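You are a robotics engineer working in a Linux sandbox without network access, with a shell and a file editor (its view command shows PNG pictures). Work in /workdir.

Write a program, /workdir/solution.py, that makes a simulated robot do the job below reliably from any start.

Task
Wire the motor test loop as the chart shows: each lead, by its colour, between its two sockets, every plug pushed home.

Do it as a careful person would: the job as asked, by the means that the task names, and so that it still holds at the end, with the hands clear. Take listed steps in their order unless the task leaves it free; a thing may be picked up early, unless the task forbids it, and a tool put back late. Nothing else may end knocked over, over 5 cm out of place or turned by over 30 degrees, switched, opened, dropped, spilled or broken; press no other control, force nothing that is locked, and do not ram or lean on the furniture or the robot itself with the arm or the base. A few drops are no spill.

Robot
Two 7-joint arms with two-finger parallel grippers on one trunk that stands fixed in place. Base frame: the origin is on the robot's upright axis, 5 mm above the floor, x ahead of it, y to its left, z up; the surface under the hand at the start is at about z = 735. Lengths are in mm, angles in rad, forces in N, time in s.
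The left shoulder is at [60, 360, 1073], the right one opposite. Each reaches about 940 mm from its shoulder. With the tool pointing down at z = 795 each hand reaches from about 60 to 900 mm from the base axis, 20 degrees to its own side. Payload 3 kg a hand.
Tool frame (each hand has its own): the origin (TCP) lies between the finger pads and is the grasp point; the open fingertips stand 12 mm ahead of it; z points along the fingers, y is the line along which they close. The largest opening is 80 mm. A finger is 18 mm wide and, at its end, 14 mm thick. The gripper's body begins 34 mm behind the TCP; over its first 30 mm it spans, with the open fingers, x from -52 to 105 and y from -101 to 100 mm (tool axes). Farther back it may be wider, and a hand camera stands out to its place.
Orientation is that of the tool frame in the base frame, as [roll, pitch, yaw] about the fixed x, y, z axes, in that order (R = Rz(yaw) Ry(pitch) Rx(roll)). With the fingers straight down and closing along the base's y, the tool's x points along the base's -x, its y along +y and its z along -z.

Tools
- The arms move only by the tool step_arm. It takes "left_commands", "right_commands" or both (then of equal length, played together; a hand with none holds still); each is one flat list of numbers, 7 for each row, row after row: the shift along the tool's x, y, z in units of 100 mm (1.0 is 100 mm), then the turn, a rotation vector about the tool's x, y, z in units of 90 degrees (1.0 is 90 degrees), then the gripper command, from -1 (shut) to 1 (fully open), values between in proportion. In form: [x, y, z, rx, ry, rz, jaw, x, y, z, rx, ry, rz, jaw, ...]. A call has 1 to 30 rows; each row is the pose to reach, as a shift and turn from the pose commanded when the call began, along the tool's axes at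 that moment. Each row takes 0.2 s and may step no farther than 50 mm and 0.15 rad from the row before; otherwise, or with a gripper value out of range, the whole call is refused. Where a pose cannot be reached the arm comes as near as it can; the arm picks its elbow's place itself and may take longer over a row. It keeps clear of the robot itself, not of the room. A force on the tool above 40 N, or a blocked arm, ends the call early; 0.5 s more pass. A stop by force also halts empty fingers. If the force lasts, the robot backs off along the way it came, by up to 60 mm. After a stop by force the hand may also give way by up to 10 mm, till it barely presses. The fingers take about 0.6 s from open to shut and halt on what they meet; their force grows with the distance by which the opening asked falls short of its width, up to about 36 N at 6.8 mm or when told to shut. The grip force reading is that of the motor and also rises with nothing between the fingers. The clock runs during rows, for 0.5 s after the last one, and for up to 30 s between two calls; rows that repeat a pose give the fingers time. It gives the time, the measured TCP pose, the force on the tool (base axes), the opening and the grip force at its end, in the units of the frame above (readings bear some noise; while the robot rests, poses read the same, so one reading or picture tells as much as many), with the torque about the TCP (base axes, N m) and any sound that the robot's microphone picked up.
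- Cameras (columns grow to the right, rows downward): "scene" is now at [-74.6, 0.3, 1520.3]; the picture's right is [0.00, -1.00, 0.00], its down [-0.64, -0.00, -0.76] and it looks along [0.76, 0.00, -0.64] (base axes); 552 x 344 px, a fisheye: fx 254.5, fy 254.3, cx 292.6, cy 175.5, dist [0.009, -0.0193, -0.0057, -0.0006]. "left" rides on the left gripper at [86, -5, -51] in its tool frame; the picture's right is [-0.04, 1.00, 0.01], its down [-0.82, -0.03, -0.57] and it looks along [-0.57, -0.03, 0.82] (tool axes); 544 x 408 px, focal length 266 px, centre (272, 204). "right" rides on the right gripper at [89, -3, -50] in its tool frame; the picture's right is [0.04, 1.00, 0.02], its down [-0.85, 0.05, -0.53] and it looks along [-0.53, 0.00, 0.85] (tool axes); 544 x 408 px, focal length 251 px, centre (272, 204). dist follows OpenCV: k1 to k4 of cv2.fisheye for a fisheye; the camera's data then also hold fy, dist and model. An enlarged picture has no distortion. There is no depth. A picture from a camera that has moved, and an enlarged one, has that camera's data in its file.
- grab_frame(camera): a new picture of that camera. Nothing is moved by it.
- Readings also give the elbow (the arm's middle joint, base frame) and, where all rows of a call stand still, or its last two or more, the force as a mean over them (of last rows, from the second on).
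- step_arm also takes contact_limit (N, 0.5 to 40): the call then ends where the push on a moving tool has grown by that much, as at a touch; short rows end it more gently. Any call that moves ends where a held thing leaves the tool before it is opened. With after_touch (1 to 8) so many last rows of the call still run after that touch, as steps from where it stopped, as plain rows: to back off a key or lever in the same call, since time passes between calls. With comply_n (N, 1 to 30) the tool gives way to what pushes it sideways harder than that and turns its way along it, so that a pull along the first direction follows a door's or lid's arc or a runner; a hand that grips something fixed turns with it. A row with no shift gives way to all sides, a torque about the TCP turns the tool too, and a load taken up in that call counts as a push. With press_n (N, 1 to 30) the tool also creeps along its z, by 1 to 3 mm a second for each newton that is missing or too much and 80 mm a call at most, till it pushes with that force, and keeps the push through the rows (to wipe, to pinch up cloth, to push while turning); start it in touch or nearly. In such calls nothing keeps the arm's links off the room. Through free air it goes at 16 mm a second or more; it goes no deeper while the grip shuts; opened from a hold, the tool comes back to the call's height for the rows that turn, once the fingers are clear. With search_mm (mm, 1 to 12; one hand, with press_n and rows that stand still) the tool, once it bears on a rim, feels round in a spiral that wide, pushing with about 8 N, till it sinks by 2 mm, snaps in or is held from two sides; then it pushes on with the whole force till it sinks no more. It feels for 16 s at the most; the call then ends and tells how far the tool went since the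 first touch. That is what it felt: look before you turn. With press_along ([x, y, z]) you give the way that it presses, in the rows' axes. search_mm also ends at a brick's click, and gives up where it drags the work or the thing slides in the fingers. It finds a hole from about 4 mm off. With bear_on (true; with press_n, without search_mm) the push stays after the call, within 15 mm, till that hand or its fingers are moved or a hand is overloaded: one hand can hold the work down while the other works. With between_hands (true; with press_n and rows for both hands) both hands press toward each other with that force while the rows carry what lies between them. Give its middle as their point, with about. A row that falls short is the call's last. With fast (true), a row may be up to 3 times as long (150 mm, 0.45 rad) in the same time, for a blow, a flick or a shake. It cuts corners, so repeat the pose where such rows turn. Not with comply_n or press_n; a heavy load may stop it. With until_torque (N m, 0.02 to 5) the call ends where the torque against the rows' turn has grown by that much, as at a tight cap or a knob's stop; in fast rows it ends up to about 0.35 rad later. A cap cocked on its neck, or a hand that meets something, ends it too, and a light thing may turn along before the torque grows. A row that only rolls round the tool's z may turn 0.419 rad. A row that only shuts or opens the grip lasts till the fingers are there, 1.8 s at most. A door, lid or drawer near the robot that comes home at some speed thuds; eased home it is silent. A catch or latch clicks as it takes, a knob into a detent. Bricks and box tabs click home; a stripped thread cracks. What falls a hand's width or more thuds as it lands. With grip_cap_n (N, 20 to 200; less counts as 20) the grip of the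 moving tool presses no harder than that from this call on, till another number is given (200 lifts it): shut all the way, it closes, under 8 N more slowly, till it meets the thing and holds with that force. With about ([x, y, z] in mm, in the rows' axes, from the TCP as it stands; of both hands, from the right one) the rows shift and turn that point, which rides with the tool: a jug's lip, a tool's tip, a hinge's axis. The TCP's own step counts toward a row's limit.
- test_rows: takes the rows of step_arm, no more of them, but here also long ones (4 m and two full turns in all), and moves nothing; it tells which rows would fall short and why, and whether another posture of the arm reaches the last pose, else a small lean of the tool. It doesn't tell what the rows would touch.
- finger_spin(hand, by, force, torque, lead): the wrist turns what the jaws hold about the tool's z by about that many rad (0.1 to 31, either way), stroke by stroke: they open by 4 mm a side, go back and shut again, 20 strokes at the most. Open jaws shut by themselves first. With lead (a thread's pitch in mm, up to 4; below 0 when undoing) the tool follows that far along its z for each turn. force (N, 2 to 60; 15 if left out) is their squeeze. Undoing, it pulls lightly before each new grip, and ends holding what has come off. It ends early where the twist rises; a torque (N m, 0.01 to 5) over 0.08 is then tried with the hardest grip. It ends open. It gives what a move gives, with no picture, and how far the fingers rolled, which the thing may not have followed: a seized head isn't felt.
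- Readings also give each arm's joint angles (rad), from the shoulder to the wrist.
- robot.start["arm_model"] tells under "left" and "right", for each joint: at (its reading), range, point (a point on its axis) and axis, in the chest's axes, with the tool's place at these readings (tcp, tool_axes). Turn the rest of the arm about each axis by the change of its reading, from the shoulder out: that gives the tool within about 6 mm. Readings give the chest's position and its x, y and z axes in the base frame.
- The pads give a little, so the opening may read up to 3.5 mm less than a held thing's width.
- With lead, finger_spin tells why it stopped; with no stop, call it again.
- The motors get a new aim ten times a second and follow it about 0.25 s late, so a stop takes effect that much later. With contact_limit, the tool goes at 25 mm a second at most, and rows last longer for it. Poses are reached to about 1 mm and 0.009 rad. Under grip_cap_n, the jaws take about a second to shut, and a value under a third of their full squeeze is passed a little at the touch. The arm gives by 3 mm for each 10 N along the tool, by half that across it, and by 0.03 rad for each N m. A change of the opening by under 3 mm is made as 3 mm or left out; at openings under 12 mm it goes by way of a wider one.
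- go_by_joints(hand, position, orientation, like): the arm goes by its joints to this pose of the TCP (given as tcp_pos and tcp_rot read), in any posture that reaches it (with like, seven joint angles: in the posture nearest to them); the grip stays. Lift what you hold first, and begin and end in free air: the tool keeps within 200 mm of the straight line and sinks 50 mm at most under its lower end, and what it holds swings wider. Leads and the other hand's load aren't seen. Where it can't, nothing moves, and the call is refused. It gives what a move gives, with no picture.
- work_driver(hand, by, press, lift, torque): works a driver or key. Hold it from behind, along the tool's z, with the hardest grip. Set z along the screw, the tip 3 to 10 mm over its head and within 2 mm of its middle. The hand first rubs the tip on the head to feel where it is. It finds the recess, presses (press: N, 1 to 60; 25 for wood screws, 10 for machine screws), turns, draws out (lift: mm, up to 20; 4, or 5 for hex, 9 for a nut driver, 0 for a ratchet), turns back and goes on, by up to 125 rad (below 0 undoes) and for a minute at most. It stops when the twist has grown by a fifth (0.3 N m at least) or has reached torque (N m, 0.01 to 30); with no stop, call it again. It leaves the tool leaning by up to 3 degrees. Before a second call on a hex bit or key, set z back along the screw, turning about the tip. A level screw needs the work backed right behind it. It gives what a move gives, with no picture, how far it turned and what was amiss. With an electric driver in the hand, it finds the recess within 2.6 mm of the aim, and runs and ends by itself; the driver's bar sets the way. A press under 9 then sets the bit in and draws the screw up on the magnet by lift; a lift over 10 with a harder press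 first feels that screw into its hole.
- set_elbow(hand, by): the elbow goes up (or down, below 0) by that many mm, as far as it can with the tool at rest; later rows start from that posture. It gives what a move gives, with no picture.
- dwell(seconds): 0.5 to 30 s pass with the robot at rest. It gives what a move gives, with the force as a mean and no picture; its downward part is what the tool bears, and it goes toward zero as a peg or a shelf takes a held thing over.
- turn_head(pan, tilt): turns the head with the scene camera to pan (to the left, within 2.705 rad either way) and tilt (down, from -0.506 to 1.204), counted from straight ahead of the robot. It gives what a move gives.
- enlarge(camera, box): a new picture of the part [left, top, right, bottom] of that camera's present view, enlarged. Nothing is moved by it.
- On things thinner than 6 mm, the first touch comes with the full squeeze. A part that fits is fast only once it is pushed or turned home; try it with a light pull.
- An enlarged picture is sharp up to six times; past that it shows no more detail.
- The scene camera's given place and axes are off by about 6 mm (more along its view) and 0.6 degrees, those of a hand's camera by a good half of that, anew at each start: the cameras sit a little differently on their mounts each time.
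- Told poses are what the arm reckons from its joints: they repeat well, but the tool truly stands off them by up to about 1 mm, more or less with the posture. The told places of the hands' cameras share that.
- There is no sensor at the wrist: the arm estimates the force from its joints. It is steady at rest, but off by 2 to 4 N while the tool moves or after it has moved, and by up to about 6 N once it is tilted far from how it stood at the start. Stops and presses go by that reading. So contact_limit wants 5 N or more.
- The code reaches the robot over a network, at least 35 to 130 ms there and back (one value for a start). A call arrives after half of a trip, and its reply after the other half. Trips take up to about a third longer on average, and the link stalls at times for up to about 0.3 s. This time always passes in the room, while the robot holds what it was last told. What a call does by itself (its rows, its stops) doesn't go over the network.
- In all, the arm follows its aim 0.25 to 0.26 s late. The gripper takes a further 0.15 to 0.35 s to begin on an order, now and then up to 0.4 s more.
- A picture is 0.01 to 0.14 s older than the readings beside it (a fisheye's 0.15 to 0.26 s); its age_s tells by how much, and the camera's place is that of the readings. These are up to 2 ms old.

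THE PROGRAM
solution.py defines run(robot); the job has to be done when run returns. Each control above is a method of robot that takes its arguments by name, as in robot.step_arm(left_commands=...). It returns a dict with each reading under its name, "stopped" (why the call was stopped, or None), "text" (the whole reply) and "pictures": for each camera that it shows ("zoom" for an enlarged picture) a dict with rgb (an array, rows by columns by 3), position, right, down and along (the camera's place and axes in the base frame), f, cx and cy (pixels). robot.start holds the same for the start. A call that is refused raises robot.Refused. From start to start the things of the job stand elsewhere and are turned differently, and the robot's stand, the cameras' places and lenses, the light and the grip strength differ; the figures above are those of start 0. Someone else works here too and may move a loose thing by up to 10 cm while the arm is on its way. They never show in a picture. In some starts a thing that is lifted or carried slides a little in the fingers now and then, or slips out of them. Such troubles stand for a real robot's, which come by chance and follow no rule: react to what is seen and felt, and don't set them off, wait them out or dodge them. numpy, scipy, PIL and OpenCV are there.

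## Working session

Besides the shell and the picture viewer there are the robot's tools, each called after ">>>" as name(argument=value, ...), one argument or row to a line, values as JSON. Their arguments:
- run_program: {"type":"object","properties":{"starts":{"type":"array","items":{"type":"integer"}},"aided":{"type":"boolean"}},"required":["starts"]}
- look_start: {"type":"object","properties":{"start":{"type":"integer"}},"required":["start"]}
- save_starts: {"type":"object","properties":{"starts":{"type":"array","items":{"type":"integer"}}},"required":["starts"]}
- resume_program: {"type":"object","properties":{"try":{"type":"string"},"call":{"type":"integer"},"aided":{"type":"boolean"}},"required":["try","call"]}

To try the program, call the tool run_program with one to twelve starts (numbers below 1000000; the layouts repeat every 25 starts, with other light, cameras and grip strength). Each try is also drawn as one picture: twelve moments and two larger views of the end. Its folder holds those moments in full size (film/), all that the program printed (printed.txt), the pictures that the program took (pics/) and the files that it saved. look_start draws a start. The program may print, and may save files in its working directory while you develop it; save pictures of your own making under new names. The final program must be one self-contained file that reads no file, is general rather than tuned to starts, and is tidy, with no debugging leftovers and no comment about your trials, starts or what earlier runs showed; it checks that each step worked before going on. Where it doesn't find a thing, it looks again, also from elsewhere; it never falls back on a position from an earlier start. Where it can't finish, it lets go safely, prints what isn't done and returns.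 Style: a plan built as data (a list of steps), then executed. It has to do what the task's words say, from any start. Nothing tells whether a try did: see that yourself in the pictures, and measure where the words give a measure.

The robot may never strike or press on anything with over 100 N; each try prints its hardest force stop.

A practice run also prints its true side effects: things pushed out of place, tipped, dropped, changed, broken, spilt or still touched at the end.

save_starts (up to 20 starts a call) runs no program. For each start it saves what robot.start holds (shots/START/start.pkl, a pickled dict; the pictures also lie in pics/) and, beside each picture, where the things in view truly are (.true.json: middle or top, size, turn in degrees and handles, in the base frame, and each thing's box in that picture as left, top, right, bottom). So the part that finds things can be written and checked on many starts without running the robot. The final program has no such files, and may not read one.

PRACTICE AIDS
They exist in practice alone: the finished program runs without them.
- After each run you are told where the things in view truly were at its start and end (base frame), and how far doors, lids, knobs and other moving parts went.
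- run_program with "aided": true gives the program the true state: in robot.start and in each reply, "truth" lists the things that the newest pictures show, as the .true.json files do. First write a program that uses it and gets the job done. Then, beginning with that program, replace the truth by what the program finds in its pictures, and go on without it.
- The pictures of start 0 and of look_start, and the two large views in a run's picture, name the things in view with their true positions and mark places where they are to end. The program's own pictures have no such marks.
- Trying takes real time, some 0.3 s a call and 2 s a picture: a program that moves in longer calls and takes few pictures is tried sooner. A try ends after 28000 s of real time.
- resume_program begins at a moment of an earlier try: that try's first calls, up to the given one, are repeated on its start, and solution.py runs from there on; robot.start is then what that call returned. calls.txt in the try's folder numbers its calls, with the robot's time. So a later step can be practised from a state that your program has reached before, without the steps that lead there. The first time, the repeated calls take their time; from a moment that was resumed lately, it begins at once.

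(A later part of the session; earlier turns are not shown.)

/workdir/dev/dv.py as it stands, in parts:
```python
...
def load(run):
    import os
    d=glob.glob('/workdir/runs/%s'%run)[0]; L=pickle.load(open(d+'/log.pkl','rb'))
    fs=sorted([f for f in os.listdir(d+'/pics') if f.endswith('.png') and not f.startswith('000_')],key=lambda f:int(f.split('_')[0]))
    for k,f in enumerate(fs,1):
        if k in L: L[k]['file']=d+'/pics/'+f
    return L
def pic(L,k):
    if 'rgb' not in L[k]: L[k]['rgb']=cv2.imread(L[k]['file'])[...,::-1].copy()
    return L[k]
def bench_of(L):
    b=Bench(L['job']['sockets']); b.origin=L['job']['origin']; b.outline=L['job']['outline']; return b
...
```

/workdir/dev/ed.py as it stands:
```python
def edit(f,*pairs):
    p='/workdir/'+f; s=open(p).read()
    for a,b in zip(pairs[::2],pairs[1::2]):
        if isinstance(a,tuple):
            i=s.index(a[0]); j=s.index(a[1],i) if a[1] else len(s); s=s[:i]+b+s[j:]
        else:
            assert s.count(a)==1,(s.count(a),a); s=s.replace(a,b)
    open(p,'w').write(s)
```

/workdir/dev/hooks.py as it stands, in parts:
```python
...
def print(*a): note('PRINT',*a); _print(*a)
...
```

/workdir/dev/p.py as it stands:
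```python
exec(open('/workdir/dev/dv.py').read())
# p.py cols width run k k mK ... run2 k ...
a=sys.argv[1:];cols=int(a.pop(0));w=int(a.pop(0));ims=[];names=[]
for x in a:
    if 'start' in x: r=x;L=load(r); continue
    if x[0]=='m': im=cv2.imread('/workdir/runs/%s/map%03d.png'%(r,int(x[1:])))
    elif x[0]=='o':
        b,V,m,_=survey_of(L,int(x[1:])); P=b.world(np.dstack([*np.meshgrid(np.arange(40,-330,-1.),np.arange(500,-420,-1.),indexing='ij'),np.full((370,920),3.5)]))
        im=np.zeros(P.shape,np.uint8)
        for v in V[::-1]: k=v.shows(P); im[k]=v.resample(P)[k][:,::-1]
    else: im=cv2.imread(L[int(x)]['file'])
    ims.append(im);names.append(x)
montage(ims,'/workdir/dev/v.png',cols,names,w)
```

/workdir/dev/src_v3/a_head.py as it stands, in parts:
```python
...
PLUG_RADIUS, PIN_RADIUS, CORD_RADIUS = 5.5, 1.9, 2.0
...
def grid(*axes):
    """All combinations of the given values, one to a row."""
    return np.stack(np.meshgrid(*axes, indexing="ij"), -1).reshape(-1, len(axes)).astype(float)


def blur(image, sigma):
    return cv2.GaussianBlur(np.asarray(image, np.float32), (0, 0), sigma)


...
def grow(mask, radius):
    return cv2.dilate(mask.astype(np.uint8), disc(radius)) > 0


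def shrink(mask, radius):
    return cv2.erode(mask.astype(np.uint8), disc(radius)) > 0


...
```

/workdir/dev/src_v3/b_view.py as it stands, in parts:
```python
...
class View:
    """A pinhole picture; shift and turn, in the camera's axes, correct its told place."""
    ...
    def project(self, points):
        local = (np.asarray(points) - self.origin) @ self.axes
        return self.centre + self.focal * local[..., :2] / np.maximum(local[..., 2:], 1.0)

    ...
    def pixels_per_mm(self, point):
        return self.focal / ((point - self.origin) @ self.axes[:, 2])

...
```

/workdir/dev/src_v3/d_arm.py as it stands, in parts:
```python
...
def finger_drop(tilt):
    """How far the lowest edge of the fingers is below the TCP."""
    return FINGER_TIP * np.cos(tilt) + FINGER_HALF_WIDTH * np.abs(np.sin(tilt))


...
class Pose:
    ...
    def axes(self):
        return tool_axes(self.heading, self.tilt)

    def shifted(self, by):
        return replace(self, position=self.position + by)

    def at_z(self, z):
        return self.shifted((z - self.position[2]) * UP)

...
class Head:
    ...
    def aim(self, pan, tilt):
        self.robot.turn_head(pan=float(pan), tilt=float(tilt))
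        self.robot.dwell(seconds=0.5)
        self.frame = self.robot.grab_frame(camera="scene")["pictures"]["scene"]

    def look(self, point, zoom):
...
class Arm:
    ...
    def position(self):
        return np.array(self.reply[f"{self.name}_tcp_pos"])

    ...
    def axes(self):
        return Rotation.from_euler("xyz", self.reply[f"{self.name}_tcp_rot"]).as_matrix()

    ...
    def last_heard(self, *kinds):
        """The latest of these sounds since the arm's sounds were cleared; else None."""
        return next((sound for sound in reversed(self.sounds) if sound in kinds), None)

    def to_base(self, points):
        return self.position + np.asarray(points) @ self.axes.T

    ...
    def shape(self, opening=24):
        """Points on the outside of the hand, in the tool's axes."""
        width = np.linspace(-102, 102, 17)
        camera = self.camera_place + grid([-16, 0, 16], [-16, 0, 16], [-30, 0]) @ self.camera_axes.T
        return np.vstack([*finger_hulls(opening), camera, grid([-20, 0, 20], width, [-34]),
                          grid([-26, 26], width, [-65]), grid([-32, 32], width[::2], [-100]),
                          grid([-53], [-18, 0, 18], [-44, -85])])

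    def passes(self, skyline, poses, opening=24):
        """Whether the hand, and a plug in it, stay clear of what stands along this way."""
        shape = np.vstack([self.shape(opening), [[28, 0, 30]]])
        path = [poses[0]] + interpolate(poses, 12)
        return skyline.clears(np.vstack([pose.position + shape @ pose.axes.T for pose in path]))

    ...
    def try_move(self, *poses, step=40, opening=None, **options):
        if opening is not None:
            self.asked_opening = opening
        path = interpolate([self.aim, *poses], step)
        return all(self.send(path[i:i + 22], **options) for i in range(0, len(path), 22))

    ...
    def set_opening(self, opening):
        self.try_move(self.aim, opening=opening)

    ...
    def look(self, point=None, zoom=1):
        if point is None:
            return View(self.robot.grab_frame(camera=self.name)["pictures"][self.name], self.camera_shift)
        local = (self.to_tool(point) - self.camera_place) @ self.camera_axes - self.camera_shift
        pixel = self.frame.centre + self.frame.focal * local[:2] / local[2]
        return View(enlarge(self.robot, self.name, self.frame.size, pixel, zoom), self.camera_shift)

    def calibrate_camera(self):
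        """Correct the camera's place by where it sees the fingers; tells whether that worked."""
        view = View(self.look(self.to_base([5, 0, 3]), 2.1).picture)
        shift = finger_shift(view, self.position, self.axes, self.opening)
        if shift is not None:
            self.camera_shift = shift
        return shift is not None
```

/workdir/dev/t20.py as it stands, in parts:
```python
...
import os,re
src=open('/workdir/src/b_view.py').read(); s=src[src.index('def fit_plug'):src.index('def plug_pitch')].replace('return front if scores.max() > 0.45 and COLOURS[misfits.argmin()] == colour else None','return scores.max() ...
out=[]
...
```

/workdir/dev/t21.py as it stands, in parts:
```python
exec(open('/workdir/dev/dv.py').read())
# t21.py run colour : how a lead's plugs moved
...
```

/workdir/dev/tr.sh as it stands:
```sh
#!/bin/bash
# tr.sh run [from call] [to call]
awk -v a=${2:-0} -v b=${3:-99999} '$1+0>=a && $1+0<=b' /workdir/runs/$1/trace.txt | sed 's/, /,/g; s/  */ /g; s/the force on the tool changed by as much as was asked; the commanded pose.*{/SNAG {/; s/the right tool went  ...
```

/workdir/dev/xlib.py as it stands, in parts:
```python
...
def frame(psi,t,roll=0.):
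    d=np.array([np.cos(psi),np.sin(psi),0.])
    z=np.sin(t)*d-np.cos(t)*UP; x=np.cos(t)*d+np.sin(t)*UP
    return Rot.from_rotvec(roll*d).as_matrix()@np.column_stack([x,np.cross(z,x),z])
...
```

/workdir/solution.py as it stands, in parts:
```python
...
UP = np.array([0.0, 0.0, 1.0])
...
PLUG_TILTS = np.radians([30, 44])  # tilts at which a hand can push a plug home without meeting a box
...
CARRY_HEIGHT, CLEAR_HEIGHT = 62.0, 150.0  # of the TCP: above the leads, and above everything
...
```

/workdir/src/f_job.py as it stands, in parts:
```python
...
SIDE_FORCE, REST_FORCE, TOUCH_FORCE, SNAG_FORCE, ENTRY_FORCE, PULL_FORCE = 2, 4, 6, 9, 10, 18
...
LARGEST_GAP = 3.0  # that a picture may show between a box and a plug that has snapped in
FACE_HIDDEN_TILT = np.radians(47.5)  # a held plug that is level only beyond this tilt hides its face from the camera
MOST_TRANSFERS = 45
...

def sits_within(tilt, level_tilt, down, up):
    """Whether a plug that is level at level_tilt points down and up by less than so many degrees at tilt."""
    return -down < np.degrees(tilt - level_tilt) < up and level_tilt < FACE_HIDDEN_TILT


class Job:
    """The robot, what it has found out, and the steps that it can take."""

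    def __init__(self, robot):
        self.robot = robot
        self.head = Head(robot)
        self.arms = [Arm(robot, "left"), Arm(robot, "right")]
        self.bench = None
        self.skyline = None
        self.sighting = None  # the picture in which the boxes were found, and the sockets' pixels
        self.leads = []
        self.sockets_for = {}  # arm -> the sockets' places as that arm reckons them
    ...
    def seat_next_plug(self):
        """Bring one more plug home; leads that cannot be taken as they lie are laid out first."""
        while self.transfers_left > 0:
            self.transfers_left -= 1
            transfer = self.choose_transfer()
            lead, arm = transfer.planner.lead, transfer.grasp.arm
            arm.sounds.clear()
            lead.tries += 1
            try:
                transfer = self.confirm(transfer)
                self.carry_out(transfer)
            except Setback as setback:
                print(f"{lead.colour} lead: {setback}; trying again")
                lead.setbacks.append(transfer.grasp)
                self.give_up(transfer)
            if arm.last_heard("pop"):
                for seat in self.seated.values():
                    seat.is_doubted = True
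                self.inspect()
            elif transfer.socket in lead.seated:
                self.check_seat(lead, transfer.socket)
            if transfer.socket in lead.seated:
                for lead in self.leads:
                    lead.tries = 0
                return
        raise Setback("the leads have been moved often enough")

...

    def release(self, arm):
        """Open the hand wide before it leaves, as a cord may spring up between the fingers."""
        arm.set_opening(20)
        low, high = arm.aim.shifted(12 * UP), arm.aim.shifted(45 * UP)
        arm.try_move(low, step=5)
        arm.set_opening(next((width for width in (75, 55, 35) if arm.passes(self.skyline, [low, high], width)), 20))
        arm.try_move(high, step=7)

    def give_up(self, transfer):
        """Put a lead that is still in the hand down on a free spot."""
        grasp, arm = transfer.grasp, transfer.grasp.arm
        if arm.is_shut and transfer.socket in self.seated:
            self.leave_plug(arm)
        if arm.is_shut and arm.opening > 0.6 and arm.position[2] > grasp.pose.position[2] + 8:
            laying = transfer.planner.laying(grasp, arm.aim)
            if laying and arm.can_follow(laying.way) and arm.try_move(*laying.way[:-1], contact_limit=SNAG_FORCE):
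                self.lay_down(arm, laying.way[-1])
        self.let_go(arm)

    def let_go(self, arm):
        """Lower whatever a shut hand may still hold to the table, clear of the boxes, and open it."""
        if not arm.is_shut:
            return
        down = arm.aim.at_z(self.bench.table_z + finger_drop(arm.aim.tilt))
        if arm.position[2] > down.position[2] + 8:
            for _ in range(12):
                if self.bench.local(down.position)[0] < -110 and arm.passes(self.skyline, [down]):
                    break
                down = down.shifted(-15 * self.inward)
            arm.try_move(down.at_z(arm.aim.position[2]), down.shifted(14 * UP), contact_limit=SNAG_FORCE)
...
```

>>> run_program(
  starts=[53,56,57,58],
  aided=true,
)

```text
start 53: the program ran to its end; ended at 682 s after 441 calls; force stops 0; side effects: none; picture: runs/038_start53/film.png
truly, at the start (base frame, mm): red test lead middle [690.0, 88.0, 740.0]; red plug middle [776.0, 287.0, 742.0], turned 113.0 degrees; red plug middle [633.0, -145.0, 742.0], turned 167.0 degrees; yellow test lead middle [571.0, 88.0, 739.0]; yellow plug middle [591.0, 315.0, 742.0], turned -38.0 degrees; yellow plug middle [536.0, -127.0, 742.0], turned 134.0 degrees; green test lead middle [714.0, -60.0, 739.0]; green plug middle [796.0, 160.0, 743.0], turned -7.0 degrees; green plug middle [711.0, -281.0, 743.0], turned -138.0 degrees; blue test lead middle [615.0, 25.0, 739.0]; blue plug middle [689.0, 244.0, 742.0], turned 145.0 degrees; blue plug middle [584.0, -209.0, 742.0], turned -27.0 degrees; black test lead middle [667.0, -105.0, 739.0]; black plug middle [698.0, 137.0, 742.0], turned 141.0 degrees; black plug middle [639.0, -347.0, 742.0], turned -3.0 degrees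; orange fuse link middle [765.0, 440.0, 750.0], turned -63.0 degrees
truly, at the end (base frame, mm): red test lead middle [646.0, -93.0, 743.0]; red plug middle [666.0, 122.0, 743.0], turned -37.0 degrees; red plug middle [584.0, -287.0, 743.0], turned -155.0 degrees; yellow test lead middle [482.0, 99.0, 722.0]; yellow plug middle [614.0, 149.0, 743.0], turned -122.0 degrees; yellow plug middle [561.0, -35.0, 743.0], turned -98.0 degrees; green test lead middle [625.0, 81.0, 749.0]; green plug middle [601.0, 75.0, 743.0], turned 24.0 degrees; green plug middle [567.0, -101.0, 743.0], turned -28.0 degrees; blue test lead middle [581.0, 190.0, 752.0]; blue plug middle [584.0, 356.0, 743.0], turned 19.0 degrees; blue plug middle [602.0, -4.0, 743.0], turned 6.0 degrees; black test lead middle [660.0, -149.0, 742.0]; black plug middle [737.0, 44.0, 743.0], turned 159.0 degrees; black plug middle [519.0, -297.0, 743.0], turned 148.0 degrees; black dimmer knob middle [704.0, 454.0, 745.0], turned -59.0 degrees
truly, parts that move: brown spares box lid flap turns from 90 (shut) to 0 (open) degrees: 0 at the start, 0 to 0 on the way, 0 at the end; brown spares box left lid wing turns from 90 (shut) to 0 (open) degrees: 0 at the start, 0 to 0 on the way, 0 at the end
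Not done: the red, yellow, green, blue, black lead(s).

start 56: the program ran to its end; ended at 759 s after 482 calls; force stops 0; side effects: none; picture: runs/038_start56/film.png
truly, at the start (base frame, mm): red test lead middle [679.0, 44.0, 745.0]; red plug middle [654.0, 281.0, 748.0], turned 1.0 degrees; red plug middle [640.0, -183.0, 748.0], turned 147.0 degrees; yellow test lead middle [558.0, 55.0, 746.0]; yellow plug middle [616.0, 267.0, 749.0], turned -122.0 degrees; yellow plug middle [518.0, -178.0, 748.0], turned 7.0 degrees; green test lead middle [750.0, 101.0, 746.0]; green plug middle [729.0, 325.0, 748.0], turned -29.0 degrees; green plug middle [704.0, -125.0, 748.0], turned 160.0 degrees; blue test lead middle [602.0, -23.0, 745.0]; blue plug middle [579.0, 209.0, 748.0], turned -138.0 degrees; blue plug middle [604.0, -260.0, 748.0], turned 16.0 degrees; black test lead middle [730.0, -1.0, 745.0]; black plug middle [679.0, 233.0, 748.0], turned 168.0 degrees; black plug middle [749.0, -238.0, 748.0], turned 1.0 degrees
truly, at the end (base frame, mm): red test lead middle [599.0, 145.0, 750.0]; red plug middle [704.0, 294.0, 748.0], turned -70.0 degrees; red plug middle [642.0, -56.0, 748.0], turned -172.0 degrees; yellow test lead middle [708.0, -131.0, 753.0]; yellow plug middle [597.0, -21.0, 748.0], turned -135.0 degrees; yellow plug middle [626.0, -286.0, 748.0], turned 115.0 degrees; green test lead middle [573.0, -31.0, 753.0]; green plug middle [541.0, -65.0, 749.0], turned 35.0 degrees; green plug middle [598.0, -219.0, 748.0], turned -3.0 degrees; blue test lead middle [607.0, 36.0, 745.0]; blue plug middle [580.0, 276.0, 748.0], turned 180.0 degrees; blue plug middle [578.0, -197.0, 748.0], turned -24.0 degrees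; black test lead middle [605.0, 166.0, 749.0]; black plug middle [626.0, 393.0, 748.0], turned 157.0 degrees; black plug middle [714.0, -23.0, 748.0], turned 52.0 degrees; orange fuse link middle [675.0, 496.0, 755.0], turned -54.0 degrees
truly, parts that move: brown spares box lid flap turns from 90 (shut) to 0 (open) degrees: 0 at the start, 0 to 0 on the way, 0 at the end; brown spares box left lid wing turns from 90 (shut) to 0 (open) degrees: 0 at the start, 0 to 0 on the way, 0 at the end; brown spares box lid turns from 90 (shut) to 0 (open) degrees: 0 at the start, 0 to 0 on the way, 0 at the end
Not done: the red, yellow, green, blue, black lead(s).

start 57: the program ran to its end; ended at 871 s after 517 calls; force stops 0; side effects: none; picture: runs/038_start57/film.png
truly, at the start (base frame, mm): red test lead middle [694.0, 27.0, 736.0]; red plug middle [780.0, 256.0, 739.0], turned -2.0 degrees; red plug middle [608.0, -201.0, 739.0], turned 157.0 degrees; yellow test lead middle [565.0, -92.0, 736.0]; yellow plug middle [537.0, 140.0, 739.0], turned -4.0 degrees; yellow plug middle [487.0, -303.0, 739.0], turned 142.0 degrees; green test lead middle [736.0, -93.0, 736.0]; green plug middle [805.0, 116.0, 739.0], turned -17.0 degrees; green plug middle [712.0, -318.0, 739.0], turned 148.0 degrees; blue test lead middle [604.0, -92.0, 736.0]; blue plug middle [649.0, 148.0, 739.0], turned -10.0 degrees; blue plug middle [555.0, -332.0, 739.0], turned 168.0 degrees; black test lead middle [652.0, -155.0, 737.0]; black plug middle [662.0, 55.0, 739.0], turned -70.0 degrees; black plug middle [619.0, -378.0, 739.0], turned -34.0 degrees; orange fuse link middle [725.0, 282.0, 746.0], turned -94.0 degrees
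truly, at the end (base frame, mm): red test lead middle [688.0, 28.0, 737.0]; red plug middle [610.0, 144.0, 739.0], turned -58.0 degrees; red plug middle [606.0, -178.0, 739.0], turned -25.0 degrees; yellow test lead middle [500.0, -243.0, 738.0]; yellow plug middle [577.0, -82.0, 739.0], turned -40.0 degrees; yellow plug middle [630.0, -285.0, 739.0], turned -61.0 degrees; green test lead middle [584.0, -110.0, 743.0]; green plug middle [665.0, -151.0, 740.0], turned -129.0 degrees; green plug middle [626.0, 34.0, 739.0], turned -8.0 degrees; blue test lead middle [602.0, 15.0, 739.0]; blue plug middle [590.0, 250.0, 739.0], turned -18.0 degrees; blue plug middle [550.0, -209.0, 739.0], turned 142.0 degrees; black test lead middle [515.0, -256.0, 741.0]; black plug middle [627.0, -114.0, 739.0], turned 134.0 degrees; black plug middle [595.0, -424.0, 739.0], turned 34.0 degrees; black dimmer knob middle [730.0, 382.0, 742.0], turned -111.0 degrees
truly, parts that move: brown spares box lid flap turns from 90 (shut) to 0 (open) degrees: 0 at the start, 0 to 0 on the way, 0 at the end; brown spares box left lid wing turns from 90 (shut) to 0 (open) degrees: 0 at the start, 0 to 0 on the way, 0 at the end
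Not done: the red, yellow, green, blue, black lead(s).

start 58: the program ran to its end; ended at 886 s after 543 calls; force stops 0; side effects: none; picture: runs/038_start58/film.png
truly, at the start (base frame, mm): red test lead middle [665.0, 18.0, 737.0]; red plug middle [655.0, 255.0, 739.0], turned -172.0 degrees; red plug middle [660.0, -224.0, 739.0], turned -1.0 degrees; yellow test lead middle [558.0, 53.0, 736.0]; yellow plug middle [542.0, 281.0, 739.0], turned -40.0 degrees; yellow plug middle [579.0, -183.0, 739.0], turned 167.0 degrees; green test lead middle [755.0, 106.0, 736.0]; green plug middle [789.0, 328.0, 739.0], turned -20.0 degrees; green plug middle [770.0, -124.0, 739.0], turned 178.0 degrees; blue test lead middle [639.0, -12.0, 736.0]; blue plug middle [597.0, 212.0, 739.0], turned -142.0 degrees; blue plug middle [607.0, -250.0, 739.0], turned -13.0 degrees; black test lead middle [693.0, -68.0, 736.0]; black plug middle [692.0, 174.0, 739.0], turned -180.0 degrees; black plug middle [687.0, -307.0, 739.0], turned -179.0 degrees; orange fuse link middle [760.0, 415.0, 747.0], turned -129.0 degrees
truly, at the end (base frame, mm): red test lead middle [598.0, 173.0, 740.0]; red plug middle [614.0, 377.0, 739.0], turned -20.0 degrees; red plug middle [728.0, 109.0, 739.0], turned -56.0 degrees; yellow test lead middle [543.0, 215.0, 738.0]; yellow plug middle [572.0, 309.0, 739.0], turned -101.0 degrees; yellow plug middle [702.0, 252.0, 739.0], turned -42.0 degrees; green test lead middle [554.0, -106.0, 742.0]; green plug middle [581.0, -258.0, 739.0], turned 46.0 degrees; green plug middle [718.0, -17.0, 740.0], turned 123.0 degrees; blue test lead middle [668.0, -11.0, 742.0]; blue plug middle [653.0, -37.0, 742.0], turned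 -50.0 degrees; blue plug middle [669.0, 189.0, 739.0], turned -16.0 degrees; black test lead middle [680.0, -163.0, 743.0]; black plug middle [630.0, -39.0, 740.0], turned -172.0 degrees; black plug middle [679.0, -294.0, 739.0], turned -47.0 degrees; black dimmer knob middle [672.0, 508.0, 743.0], turned -59.0 degrees
truly, parts that move: brown spares box lid flap turns from 90 (shut) to 0 (open) degrees: 0 at the start, 0 to 0 on the way, 0 at the end; brown spares box left lid wing turns from 90 (shut) to 0 (open) degrees: 0 at the start, 0 to 0 on the way, 0 at the end
Not done: the red, yellow, green, blue, black lead(s).
```

```bash
cd /workdir && for v in 0 1 2; do echo "V$v"; grep "REL $v" runs/038*/trace.txt | sed 's/runs.038_start//; s/.trace.txt.*REL .//; s/front //; s/ tilt / t/; s/ op / o/; s/, /,/g' | tr '\n' ';'; echo; done; grep -h "STUCK\|setback\|Error" runs/038*/trace.txt | cut -c1-100
```

```text
V0
53 red 72 t15 o75 [12,12] p33;53 blue 61 t0 o75 [12,5] p48;53 black 165 t-0 o75 [28,25] p74;53 red 60 t0 o75 [37,37] p98;53 blue 151 t0 o76 [38,46] p111;56 red 61 t0 o75 [4,4] p33;56 blue 62 t0 o75 [4,4] p48;56 yellow 113 t0 o76 [24,26] p63;56 black 63 t0 o74 [6,6] p78;56 green 239 t0 o76 [14,12] p91;56 red 61 t0 o75 [20,20] p104;57 red 64 t0 o75 [13,14] p34;57 blue 215 t15 o75 [14,18] p49;57 yellow 191 t0 o75 [6,6] p65;57 green 111 t-0 o76 [27,26] p93;58 red 238 t44 o75 [7,13] p33;58 blue 121 t0 o75 [4,4] p48;58 yellow 152 t0 o75 [6,14] p63;58 black 160 t44 o75 [28,28] p76;58 green 113 t0 o75 [65,158,'noroom',28] p91;58 red 66 t15 o75 [10,10] p108;
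V1
53 yellow 194 t0 o75 [6,6] p38;53 black 151 t0 o75 [5,4] p53;53 green 112 t0 o76 [18,18] p64;53 red 154 t0 o75 [29,52] p79;53 blue 116 t0 o75 [19,20] p90;56 yellow 199 t0 o75 [22,23] p38;56 black 194 t0 o76 [8,10] p53;56 green 68 t0 o75 [7,7] p68;56 yellow 71 t0 o75 [33,34] p109;57 yellow 110 t0 o75 [7,7] p39;57 black 162 t0 o75 [45,152,'noroom',47] p54;57 green 210 t0 o75 [16,15] p70;57 red 194 t0 o75 [13,14] p83;57 blue 64 t0 o75 [19,12] p98;57 yellow 198 t0 o75 [7,25] p111;57 black 66 t0 o75 [22,22] p124;58 yellow 111 t0 o75 [4,4] p38;58 black 110 t0 o76 [12,12] p53;58 red 71 t0 o75 [10,10] p81;58 blue 194 t0 o75 [30,152,42] p97;58 yellow 152 t0 o75 [18,22] p113;58 black 193 t0 o75 [18,23] p126;
V2
53 green 173 t30 o75 [9,9] p43;53 blue 193 t0 o75 [55,12] p69;53 green 229 t0 o75 [36,36] p106;56 green 114 t44 o74 [4,4] p43;56 red 151 t0 o75 [49,49] p58;56 blue 63 t0 o76 [4,4] p73;56 yellow 207 t0 o74 [59,35] p86;56 black 65 t0 o74 [15,15] p99;56 green 242 t0 o75 [20,20] p114;56 red 61 t0 o75 [15,15] p125;57 green 147 t15 o75 [18,18] p44;57 red 61 t0 o75 [8,8] p60;57 blue 69 t-15 o76 [13,13] p75;57 yellow 113 t0 o75 [11,11] p88;57 black 140 t0 o75 [21,21] p103;57 green 110 t0 o75 [20,20] p116;58 green 154 t0 o76 [21,21] p43;58 red 195 t0 o76 [12,12] p58;58 blue 130 t0 o75 [10,10] p71;58 yellow 65 t0 o75 [13,13] p86;58 black 83 t0 o75 [23,23] p103;58 green 89 t0 o75 [17,17] p118;58 red 150 t0 o75 [13,13] p131;
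194  288 setback a finger came down on something
305  465 setback a finger came down on something
340  522 setback a finger came down on something
426  660 setback a finger came down on something
438  677 setback a finger came down on something
125  188 setback the fingers do not hold it (they are 0.0 mm apart)
307  473 setback a finger came down on something
293  500 setback a finger came down on something
421  716 setback a finger came down on something
479  815 setback a finger came down on something
514  864 setback a finger came down on something
241  397 setback a finger came down on something
494  806 setback a finger came down on something
```

```bash
cd /workdir && python3 dev/p.py 3 500 038_start58 90 96 038_start57 53 038_start58 91 97 038_start57 54
```

```text
(no output)
```

View /workdir/dev/v.png

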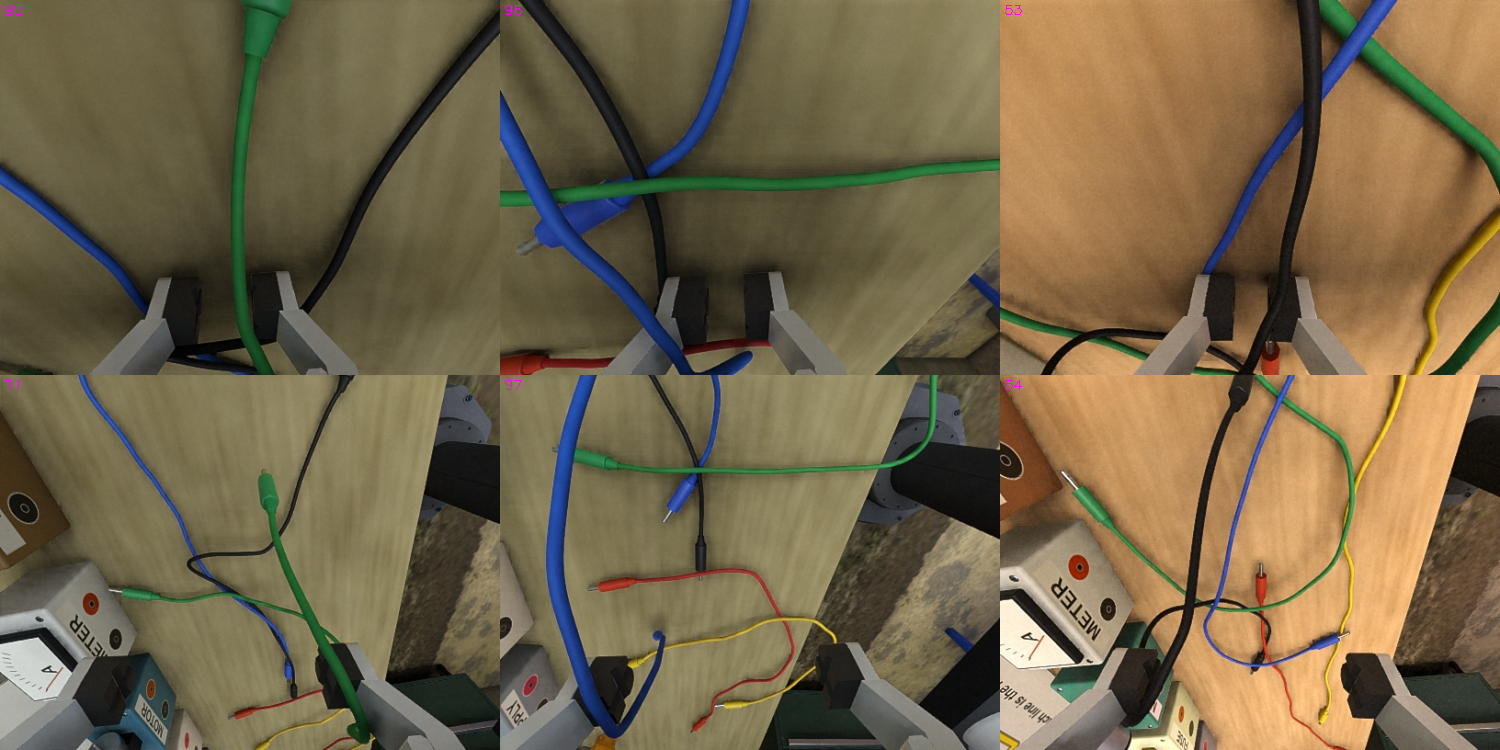

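```bash
cd /workdir && python3 - <<'E'
exec(open('dev/ed.py').read())
s=open('src/b_view.py').read().rstrip('\n')
s+='''


def cord_on_finger(view, place):
    """Whether a cord hangs over a finger's pad. place maps points, with y outward from the pad, to the base frame.

    A coloured cord shows against the finger, a black one as a band of the right width that leaves it.
    """
    def silhouette(*ranges):
        corners = np.round(view.project(place(grid(*ranges)))).astype(np.int32)
        return cv2.fillConvexPoly(np.zeros(view.rgb.shape[:2], np.uint8), cv2.convexHull(corners), 1) > 0

    pad, finger = silhouette([-8, 8], [1, 8], [-4, 8.5]), silhouette([-8, 8], [1, 11], [-5, 8.5])
    scale, logs = view.pixels_per_mm(place(np.zeros(3))), blur(view.logs, 1.0)
    tinted = np.ptp(logs - np.median(logs[finger], axis=0), axis=-1) > 0.45
    dark = (logs.max(-1) < np.median(logs[pad]) + 0.4) & ~grow(finger, 2.5 * scale)
    band = shrink(dark, 0.7 * CORD_RADIUS * scale) & ~grow(shrink(dark, 2 * CORD_RADIUS * scale), 8 * scale)
    parts = ndimage.label(band)[0]
    leaving = np.isin(parts, parts[band & grow(finger, 6 * scale)])
    return tinted[finger].mean() > 0.04 or leaving.sum() > 20 * scale ** 2


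'''
open('src/b_view.py','w').write(s)
E
cat > dev/t22.py <<'E'
exec(open('/workdir/dev/dv.py').read())
import os
src=open('/workdir/src/b_view.py').read(); s=src[src.index('def cord_on_finger'):]; s=s[:s.rindex('    return')]+'    return round(float(tinted[finger].mean()),3),round(leaving.sum()/scale**2)'; exec(s)
n=0
for d in sorted(glob.glob('/workdir/runs/'+sys.argv[1])):
    r=os.path.basename(d); L=load(r); b=bench_of(L)
    for k,p in L.items():
        if isinstance(k,int) and p['ctx'] in('high','shake_off'):
            v=View(pic(L,k),p['shift']); pos,ax=p['pose']; n+=1
            res=[cord_on_finger(v,lambda q:pos+(q+[0,p['opening']/2,0])*[1,s,1]@ax.T) for s in(1,-1)]
            top=max([o.get('top_z',0)-b.table_z for o in p['truth'] or [] if 'test lead' in o['name']],default=0)
            if top>90 or any(a>0.005 or c>3 for a,c in res): print(r,k,int(top),res)
print(n)
E
time python3 dev/t22.py '038*'
```

```text
038_start53 43 10 [(0.0, 0), (0.01, 0)]
038_start53 48 10 [(0.003, 108), (0.0, 1)]
038_start53 53 11 [(0.0, 0), (0.0, 21)]
038_start53 74 25 [(0.0, 0), (0.0, 25)]
038_start53 79 52 [(0.0, 0), (0.0, 61)]
038_start56 38 23 [(0.012, 0), (0.0, 0)]
038_start56 43 23 [(0.005, 0), (0.019, 0)]
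038_start56 48 23 [(0.008, 0), (0.002, 0)]
038_start56 53 23 [(0.0, 29), (0.02, 0)]
038_start56 58 49 [(0.007, 0), (0.0, 0)]
038_start56 68 49 [(0.0, 0), (0.022, 0)]
038_start56 73 49 [(0.054, 0), (0.0, 0)]
038_start56 78 47 [(0.006, 0), (0.0, 0)]
038_start56 86 47 [(0.042, 0), (0.0, 2)]
038_start56 91 54 [(0.008, 0), (0.009, 0)]
038_start56 99 54 [(0.012, 0), (0.0, 0)]
038_start56 104 35 [(0.008, 0), (0.001, 0)]
038_start56 109 34 [(0.059, 0), (0.0, 67)]
038_start57 54 152 [(0.004, 76), (0.0, 57)]
038_start57 55 47 [(0.005, 66), (0.0, 0)]
038_start57 83 28 [(0.0, 0), (0.0, 15)]
038_start57 88 27 [(0.0, 0), (0.0, 25)]
038_start57 93 26 [(0.0, 0), (0.0, 27)]
038_start57 124 22 [(0.0, 0), (0.002, 6)]
038_start58 33 13 [(0.0, 0), (0.0, 10)]
038_start58 48 21 [(0.0, 0), (0.007, 0)]
038_start58 71 19 [(0.0, 0), (0.001, 65)]
038_start58 91 158 [(0.302, 0), (0.0, 57)]
038_start58 97 152 [(0.0, 0), (0.321, 0)]
038_start58 103 42 [(0.0, 0), (0.0, 40)]
038_start58 113 30 [(0.0, 0), (0.0, 4)]
038_start58 118 28 [(0.0, 0), (0.006, 0)]
038_start58 126 23 [(0.0, 0), (0.0, 26)]
69
real	0m6.902s
user	0m6.547s
sys	0m0.081s
```

```bash
cd /workdir && grep " sight p" runs/036*/trace.txt | sed 's/runs.036_start//; s/.trace.txt: *[0-9]* *[0-9]* *sight//; s/, /,/g' | tr '\n' ';'; echo; grep -h "do p.*tilt 44.*socket" runs/03[1236]*/trace.txt | wc -l; grep -h -A5 "do p.*tilt 44.*socket" runs/03[1236]*/trace.txt | grep -o "nose.*rest[-0-9]*" | sed 's/nose//; s/pitch//' | tr '\n' ';'; echo; dev/tr.sh 036_start54 | grep -B9 "does not go in" | grep -v saw;  dev/tr.sh 036_start54 | grep -B5 -A3 "caught" | grep -v saw
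```

```text
50 p91 tilt 30 -1.0 pitch -11/[-12];50 p92 tilt 25 -0.9 pitch -13/[-12];50 p100 tilt 30 0.0 pitch 7/[7];50 p117 tilt 30 -0.1 pitch -13/[-13];50 p118 tilt 23 -0.1 pitch -14/[-13];50 p131 tilt 30 0.6 pitch 5/[5];52 p39 tilt 30 -0.2 pitch -3/[-4];53 p47 tilt 30 -0.3 pitch -17/[0,-18];53 p48 tilt 20 1.0 pitch -17/[0,-17];53 p64 tilt 44 -2.4 pitch -4/[0];53 p86 tilt 30 -1.0 pitch -3/[-4];53 p116 tilt 30 -0.1 pitch -9/[0,-10];54 p73 tilt 30 -0.2 pitch -4/[-3];54 p94 tilt 30 0.7 pitch -4/[0];54 p99 tilt 30 0.3 pitch -7/[-6];54 p123 tilt 30 3.7 pitch 16/[12];54 p124 tilt 44 5.4 pitch 14/[12];55 p42 tilt 30 0.3 pitch -7/[-6];55 p47 tilt 30 -0.7 pitch -13/[-11];55 p49 tilt 30 -0.1 pitch -13/[-11];55 p73 tilt 30 -0.4 pitch -14/[-14];55 p74 tilt 23 -0.6 pitch -15/[-14];55 p103 tilt 30 -0.7 pitch -7/[-6];55 p119 tilt 30 0.3 pitch -4/[-3];
28
 1.2  -3/[0] rest-3; -1.3  0/[0] rest0; -3.7  0/[0] rest0; -0.6  1/[0] rest0; -0.5  -3/[0] rest-3; -3.8  -0/[0] rest-1; -4.1  2/[1] rest0; -0.8  -6/[-23] rest-6; -0.4  -6/[-23] rest-6; -0.3  -6/[-8] rest-6; 0.2  -5/[-23] rest-6; -7.8  -7/[-4] rest-7; 0.1  -1/[0] rest-1;
505 1005 do p122 yellow L at [-106,-111] lead -48 hand -48 tilt 30 op 22 front 19 cost 0.0/0.2 -> socket 7
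511 1016 took rise 0.0 op 9.4 grip 29
512 1016 sight p123 tilt 30 3.7 pitch 16/[12]
515 1020 took rise 0.0 op 9.4 grip 29
516 1020 sight p124 tilt 44 5.4 pitch 14/[12]
534 1047 insert p126 False nose 6.0 pitch -2/[-2] rest0 |-15.5,0.5,0.0 c-15.5,-0.6,-0.2 |-15.6,0.4,-2.4 c-15.4,-0.4,-3.0 |-15.4,-0.2,1.7 c-15.4,-0.7,1.7
550 1070 insert p127 False nose 6.2 pitch 0/[0] rest0 |-15.4,-0.3,-0.3 c-15.3,0.2,-0.7 |-15.5,1.9,-0.6 c-15.5,1.2,-0.7 |-15.3,-2.4,0.2 c-15.1,-2.7,-0.0
562 1088 insert p128 False nose 5.3 pitch 1/[0] rest0 |-16.2,-0.5,-4.7 c-15.9,-0.3,-4.9 |-16.0,-0.5,4.5 c-15.9,-0.9,3.7
563 1089 PRINT yellow lead: the plug does not go in; trying again
350 692 do p88 green L at [-98,212] lead 72 hand 72 tilt 44 op 22 front 19 cost 0.6/1.2 -> socket 6 top [-93,210] land [-95,-190] -11
356 702 took rise -0.1 op 9.0 grip 29
358 711 reply 9 (left hand): SNAG {} [2.7,1.7,-2.0] 9.0
359 713 reply 2 (left hand): SNAG {} [2.9,1.2,-7.0] 9.0
366 725 PRINT green lead: it is caught on something; trying again
373 729 == p92 green R at [-122,-121] lead -79 hand -79 tilt 30 op 22 front 19 cost 0.7/1.8 -> socket 6 top [-103,-120] land [-105,-310] -27
376 734 do p93 green R at [-123,-122] lead -82 hand -82 tilt 30 op 22 front 19 cost 0.7/1.8 -> socket 6 top [-103,-120] land [-105,-310] -27
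```

```bash
cd /workdir && python3 - <<'E'
exec(open('dev/ed.py').read())
edit('src/b_view.py',('def cord_on_finger',''),
'''def cord_on_finger(view, colour, place):
    """Whether a cord hangs over a finger's pad. place maps points, with y outward from the pad, to the base frame.

    A coloured cord shows against the finger, a black one as a band of the right width that leaves it.
    """
    def silhouette(*ranges):
        corners = np.round(view.project(place(grid(*ranges)))).astype(np.int32)
        return cv2.fillConvexPoly(np.zeros(view.rgb.shape[:2], np.uint8), cv2.convexHull(corners), 1) > 0

    pad, finger = silhouette([-8, 8], [1, 8], [-4, 8.5]), silhouette([-8, 8], [1, 11], [-5, 8.5])
    scale, logs = view.pixels_per_mm(place(np.zeros(3))), blur(view.logs, 1.0)
    if not pad.any():
        return False
    if colour != "black":
        return (np.ptp(logs[finger] - np.median(logs[finger], axis=0), axis=-1) > 0.45).mean() > 0.1
    dark = (logs.max(-1) < np.median(logs[pad]) + 0.4) & ~grow(finger, 2.5 * scale)
    band = shrink(dark, 0.7 * CORD_RADIUS * scale) & ~grow(shrink(dark, 2 * CORD_RADIUS * scale), 8 * scale)
    parts = ndimage.label(band)[0]
    return np.isin(parts, parts[band & grow(finger, 6 * scale)]).sum() > 20 * scale ** 2


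''')
edit('src/d_arm.py','''    def calibrate_camera(self):''',
'''    def hooked_fingers(self, colour):
        """The fingers, by the sign of their y, on which a cord of this colour is seen to hang."""
        view, pad = self.look(), [0, self.opening / 2, 0]
        return {side for side in (-1, 1)
                if cord_on_finger(view, colour, lambda points: self.to_base((points + pad) * [1, side, 1]))}

    def calibrate_camera(self):''')
edit('src/f_job.py',
'np.radians(47.5)','np.radians(48.6)',
('def sits_within','\n\n\nclass Job'),
'''def sits_within(tilt, level_tilt, down, up):
    """Whether a held plug is level at most so many degrees beyond tilt, and short of the least usual one."""
    return PLUG_TILTS[0] - np.radians(up) < level_tilt < min(tilt + np.radians(down), FACE_HIDDEN_TILT)''',
'''                self.give_up(transfer)
            if arm.last_heard("pop"):''','''                self.give_up(transfer)
            if transfer.socket not in lead.seated:
                self.shake_off(arm, lead.colour)
            if arm.last_heard("pop"):''',
('    def release(self','    def give_up'),
'''    def release(self, arm):
        """As a cord may spring up between the fingers, it is let go from some height, and the hand opens wide."""
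        holds_cord = 0.6 < arm.opening < 6.5
        if not holds_cord:
            arm.set_opening(20)
        low, high = arm.aim.shifted((30 if holds_cord else 12) * UP), arm.aim.shifted(45 * UP)
        arm.try_move(low, step=6)
        arm.set_opening(next((width for width in (75, 55, 35) if arm.passes(self.skyline, [low, high], width)), 20))
        arm.try_move(high, step=7)

    def shake_off(self, arm, colour):
        """Raise a hand that has let go; a finger on which the cord hangs is lowered and slipped out sideways."""
        table_z = self.bench.table_z
        for _ in range(4):
            sides = {-1, 1} if arm.position[2] < table_z + 100 else set()
            for height in (100, CLEAR_HEIGHT):
                if sides:
                    arm.try_move(arm.aim.at_z(table_z + height), step=25)
                    sides &= arm.hooked_fingers(colour)
            if not sides:
                return
            for side, back in itertools.product(sides, (0, 25, 50, 75, 100)):
                low = arm.aim.at_z(table_z + finger_drop(arm.aim.tilt) + 6).shifted(-back * self.inward)
                way = [low.at_z(table_z + CLEAR_HEIGHT), low, low.shifted(45 * side * low.axes[:, 1])]
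                if arm.passes(self.skyline, way, 75):
                    arm.try_move(*way, step=10, opening=75, contact_limit=SNAG_FORCE)
                    break

''')
E
dev/build.sh; python3 -m pyflakes solution.py 2>/dev/null | head -5
```

```text
1972 solution.py
```

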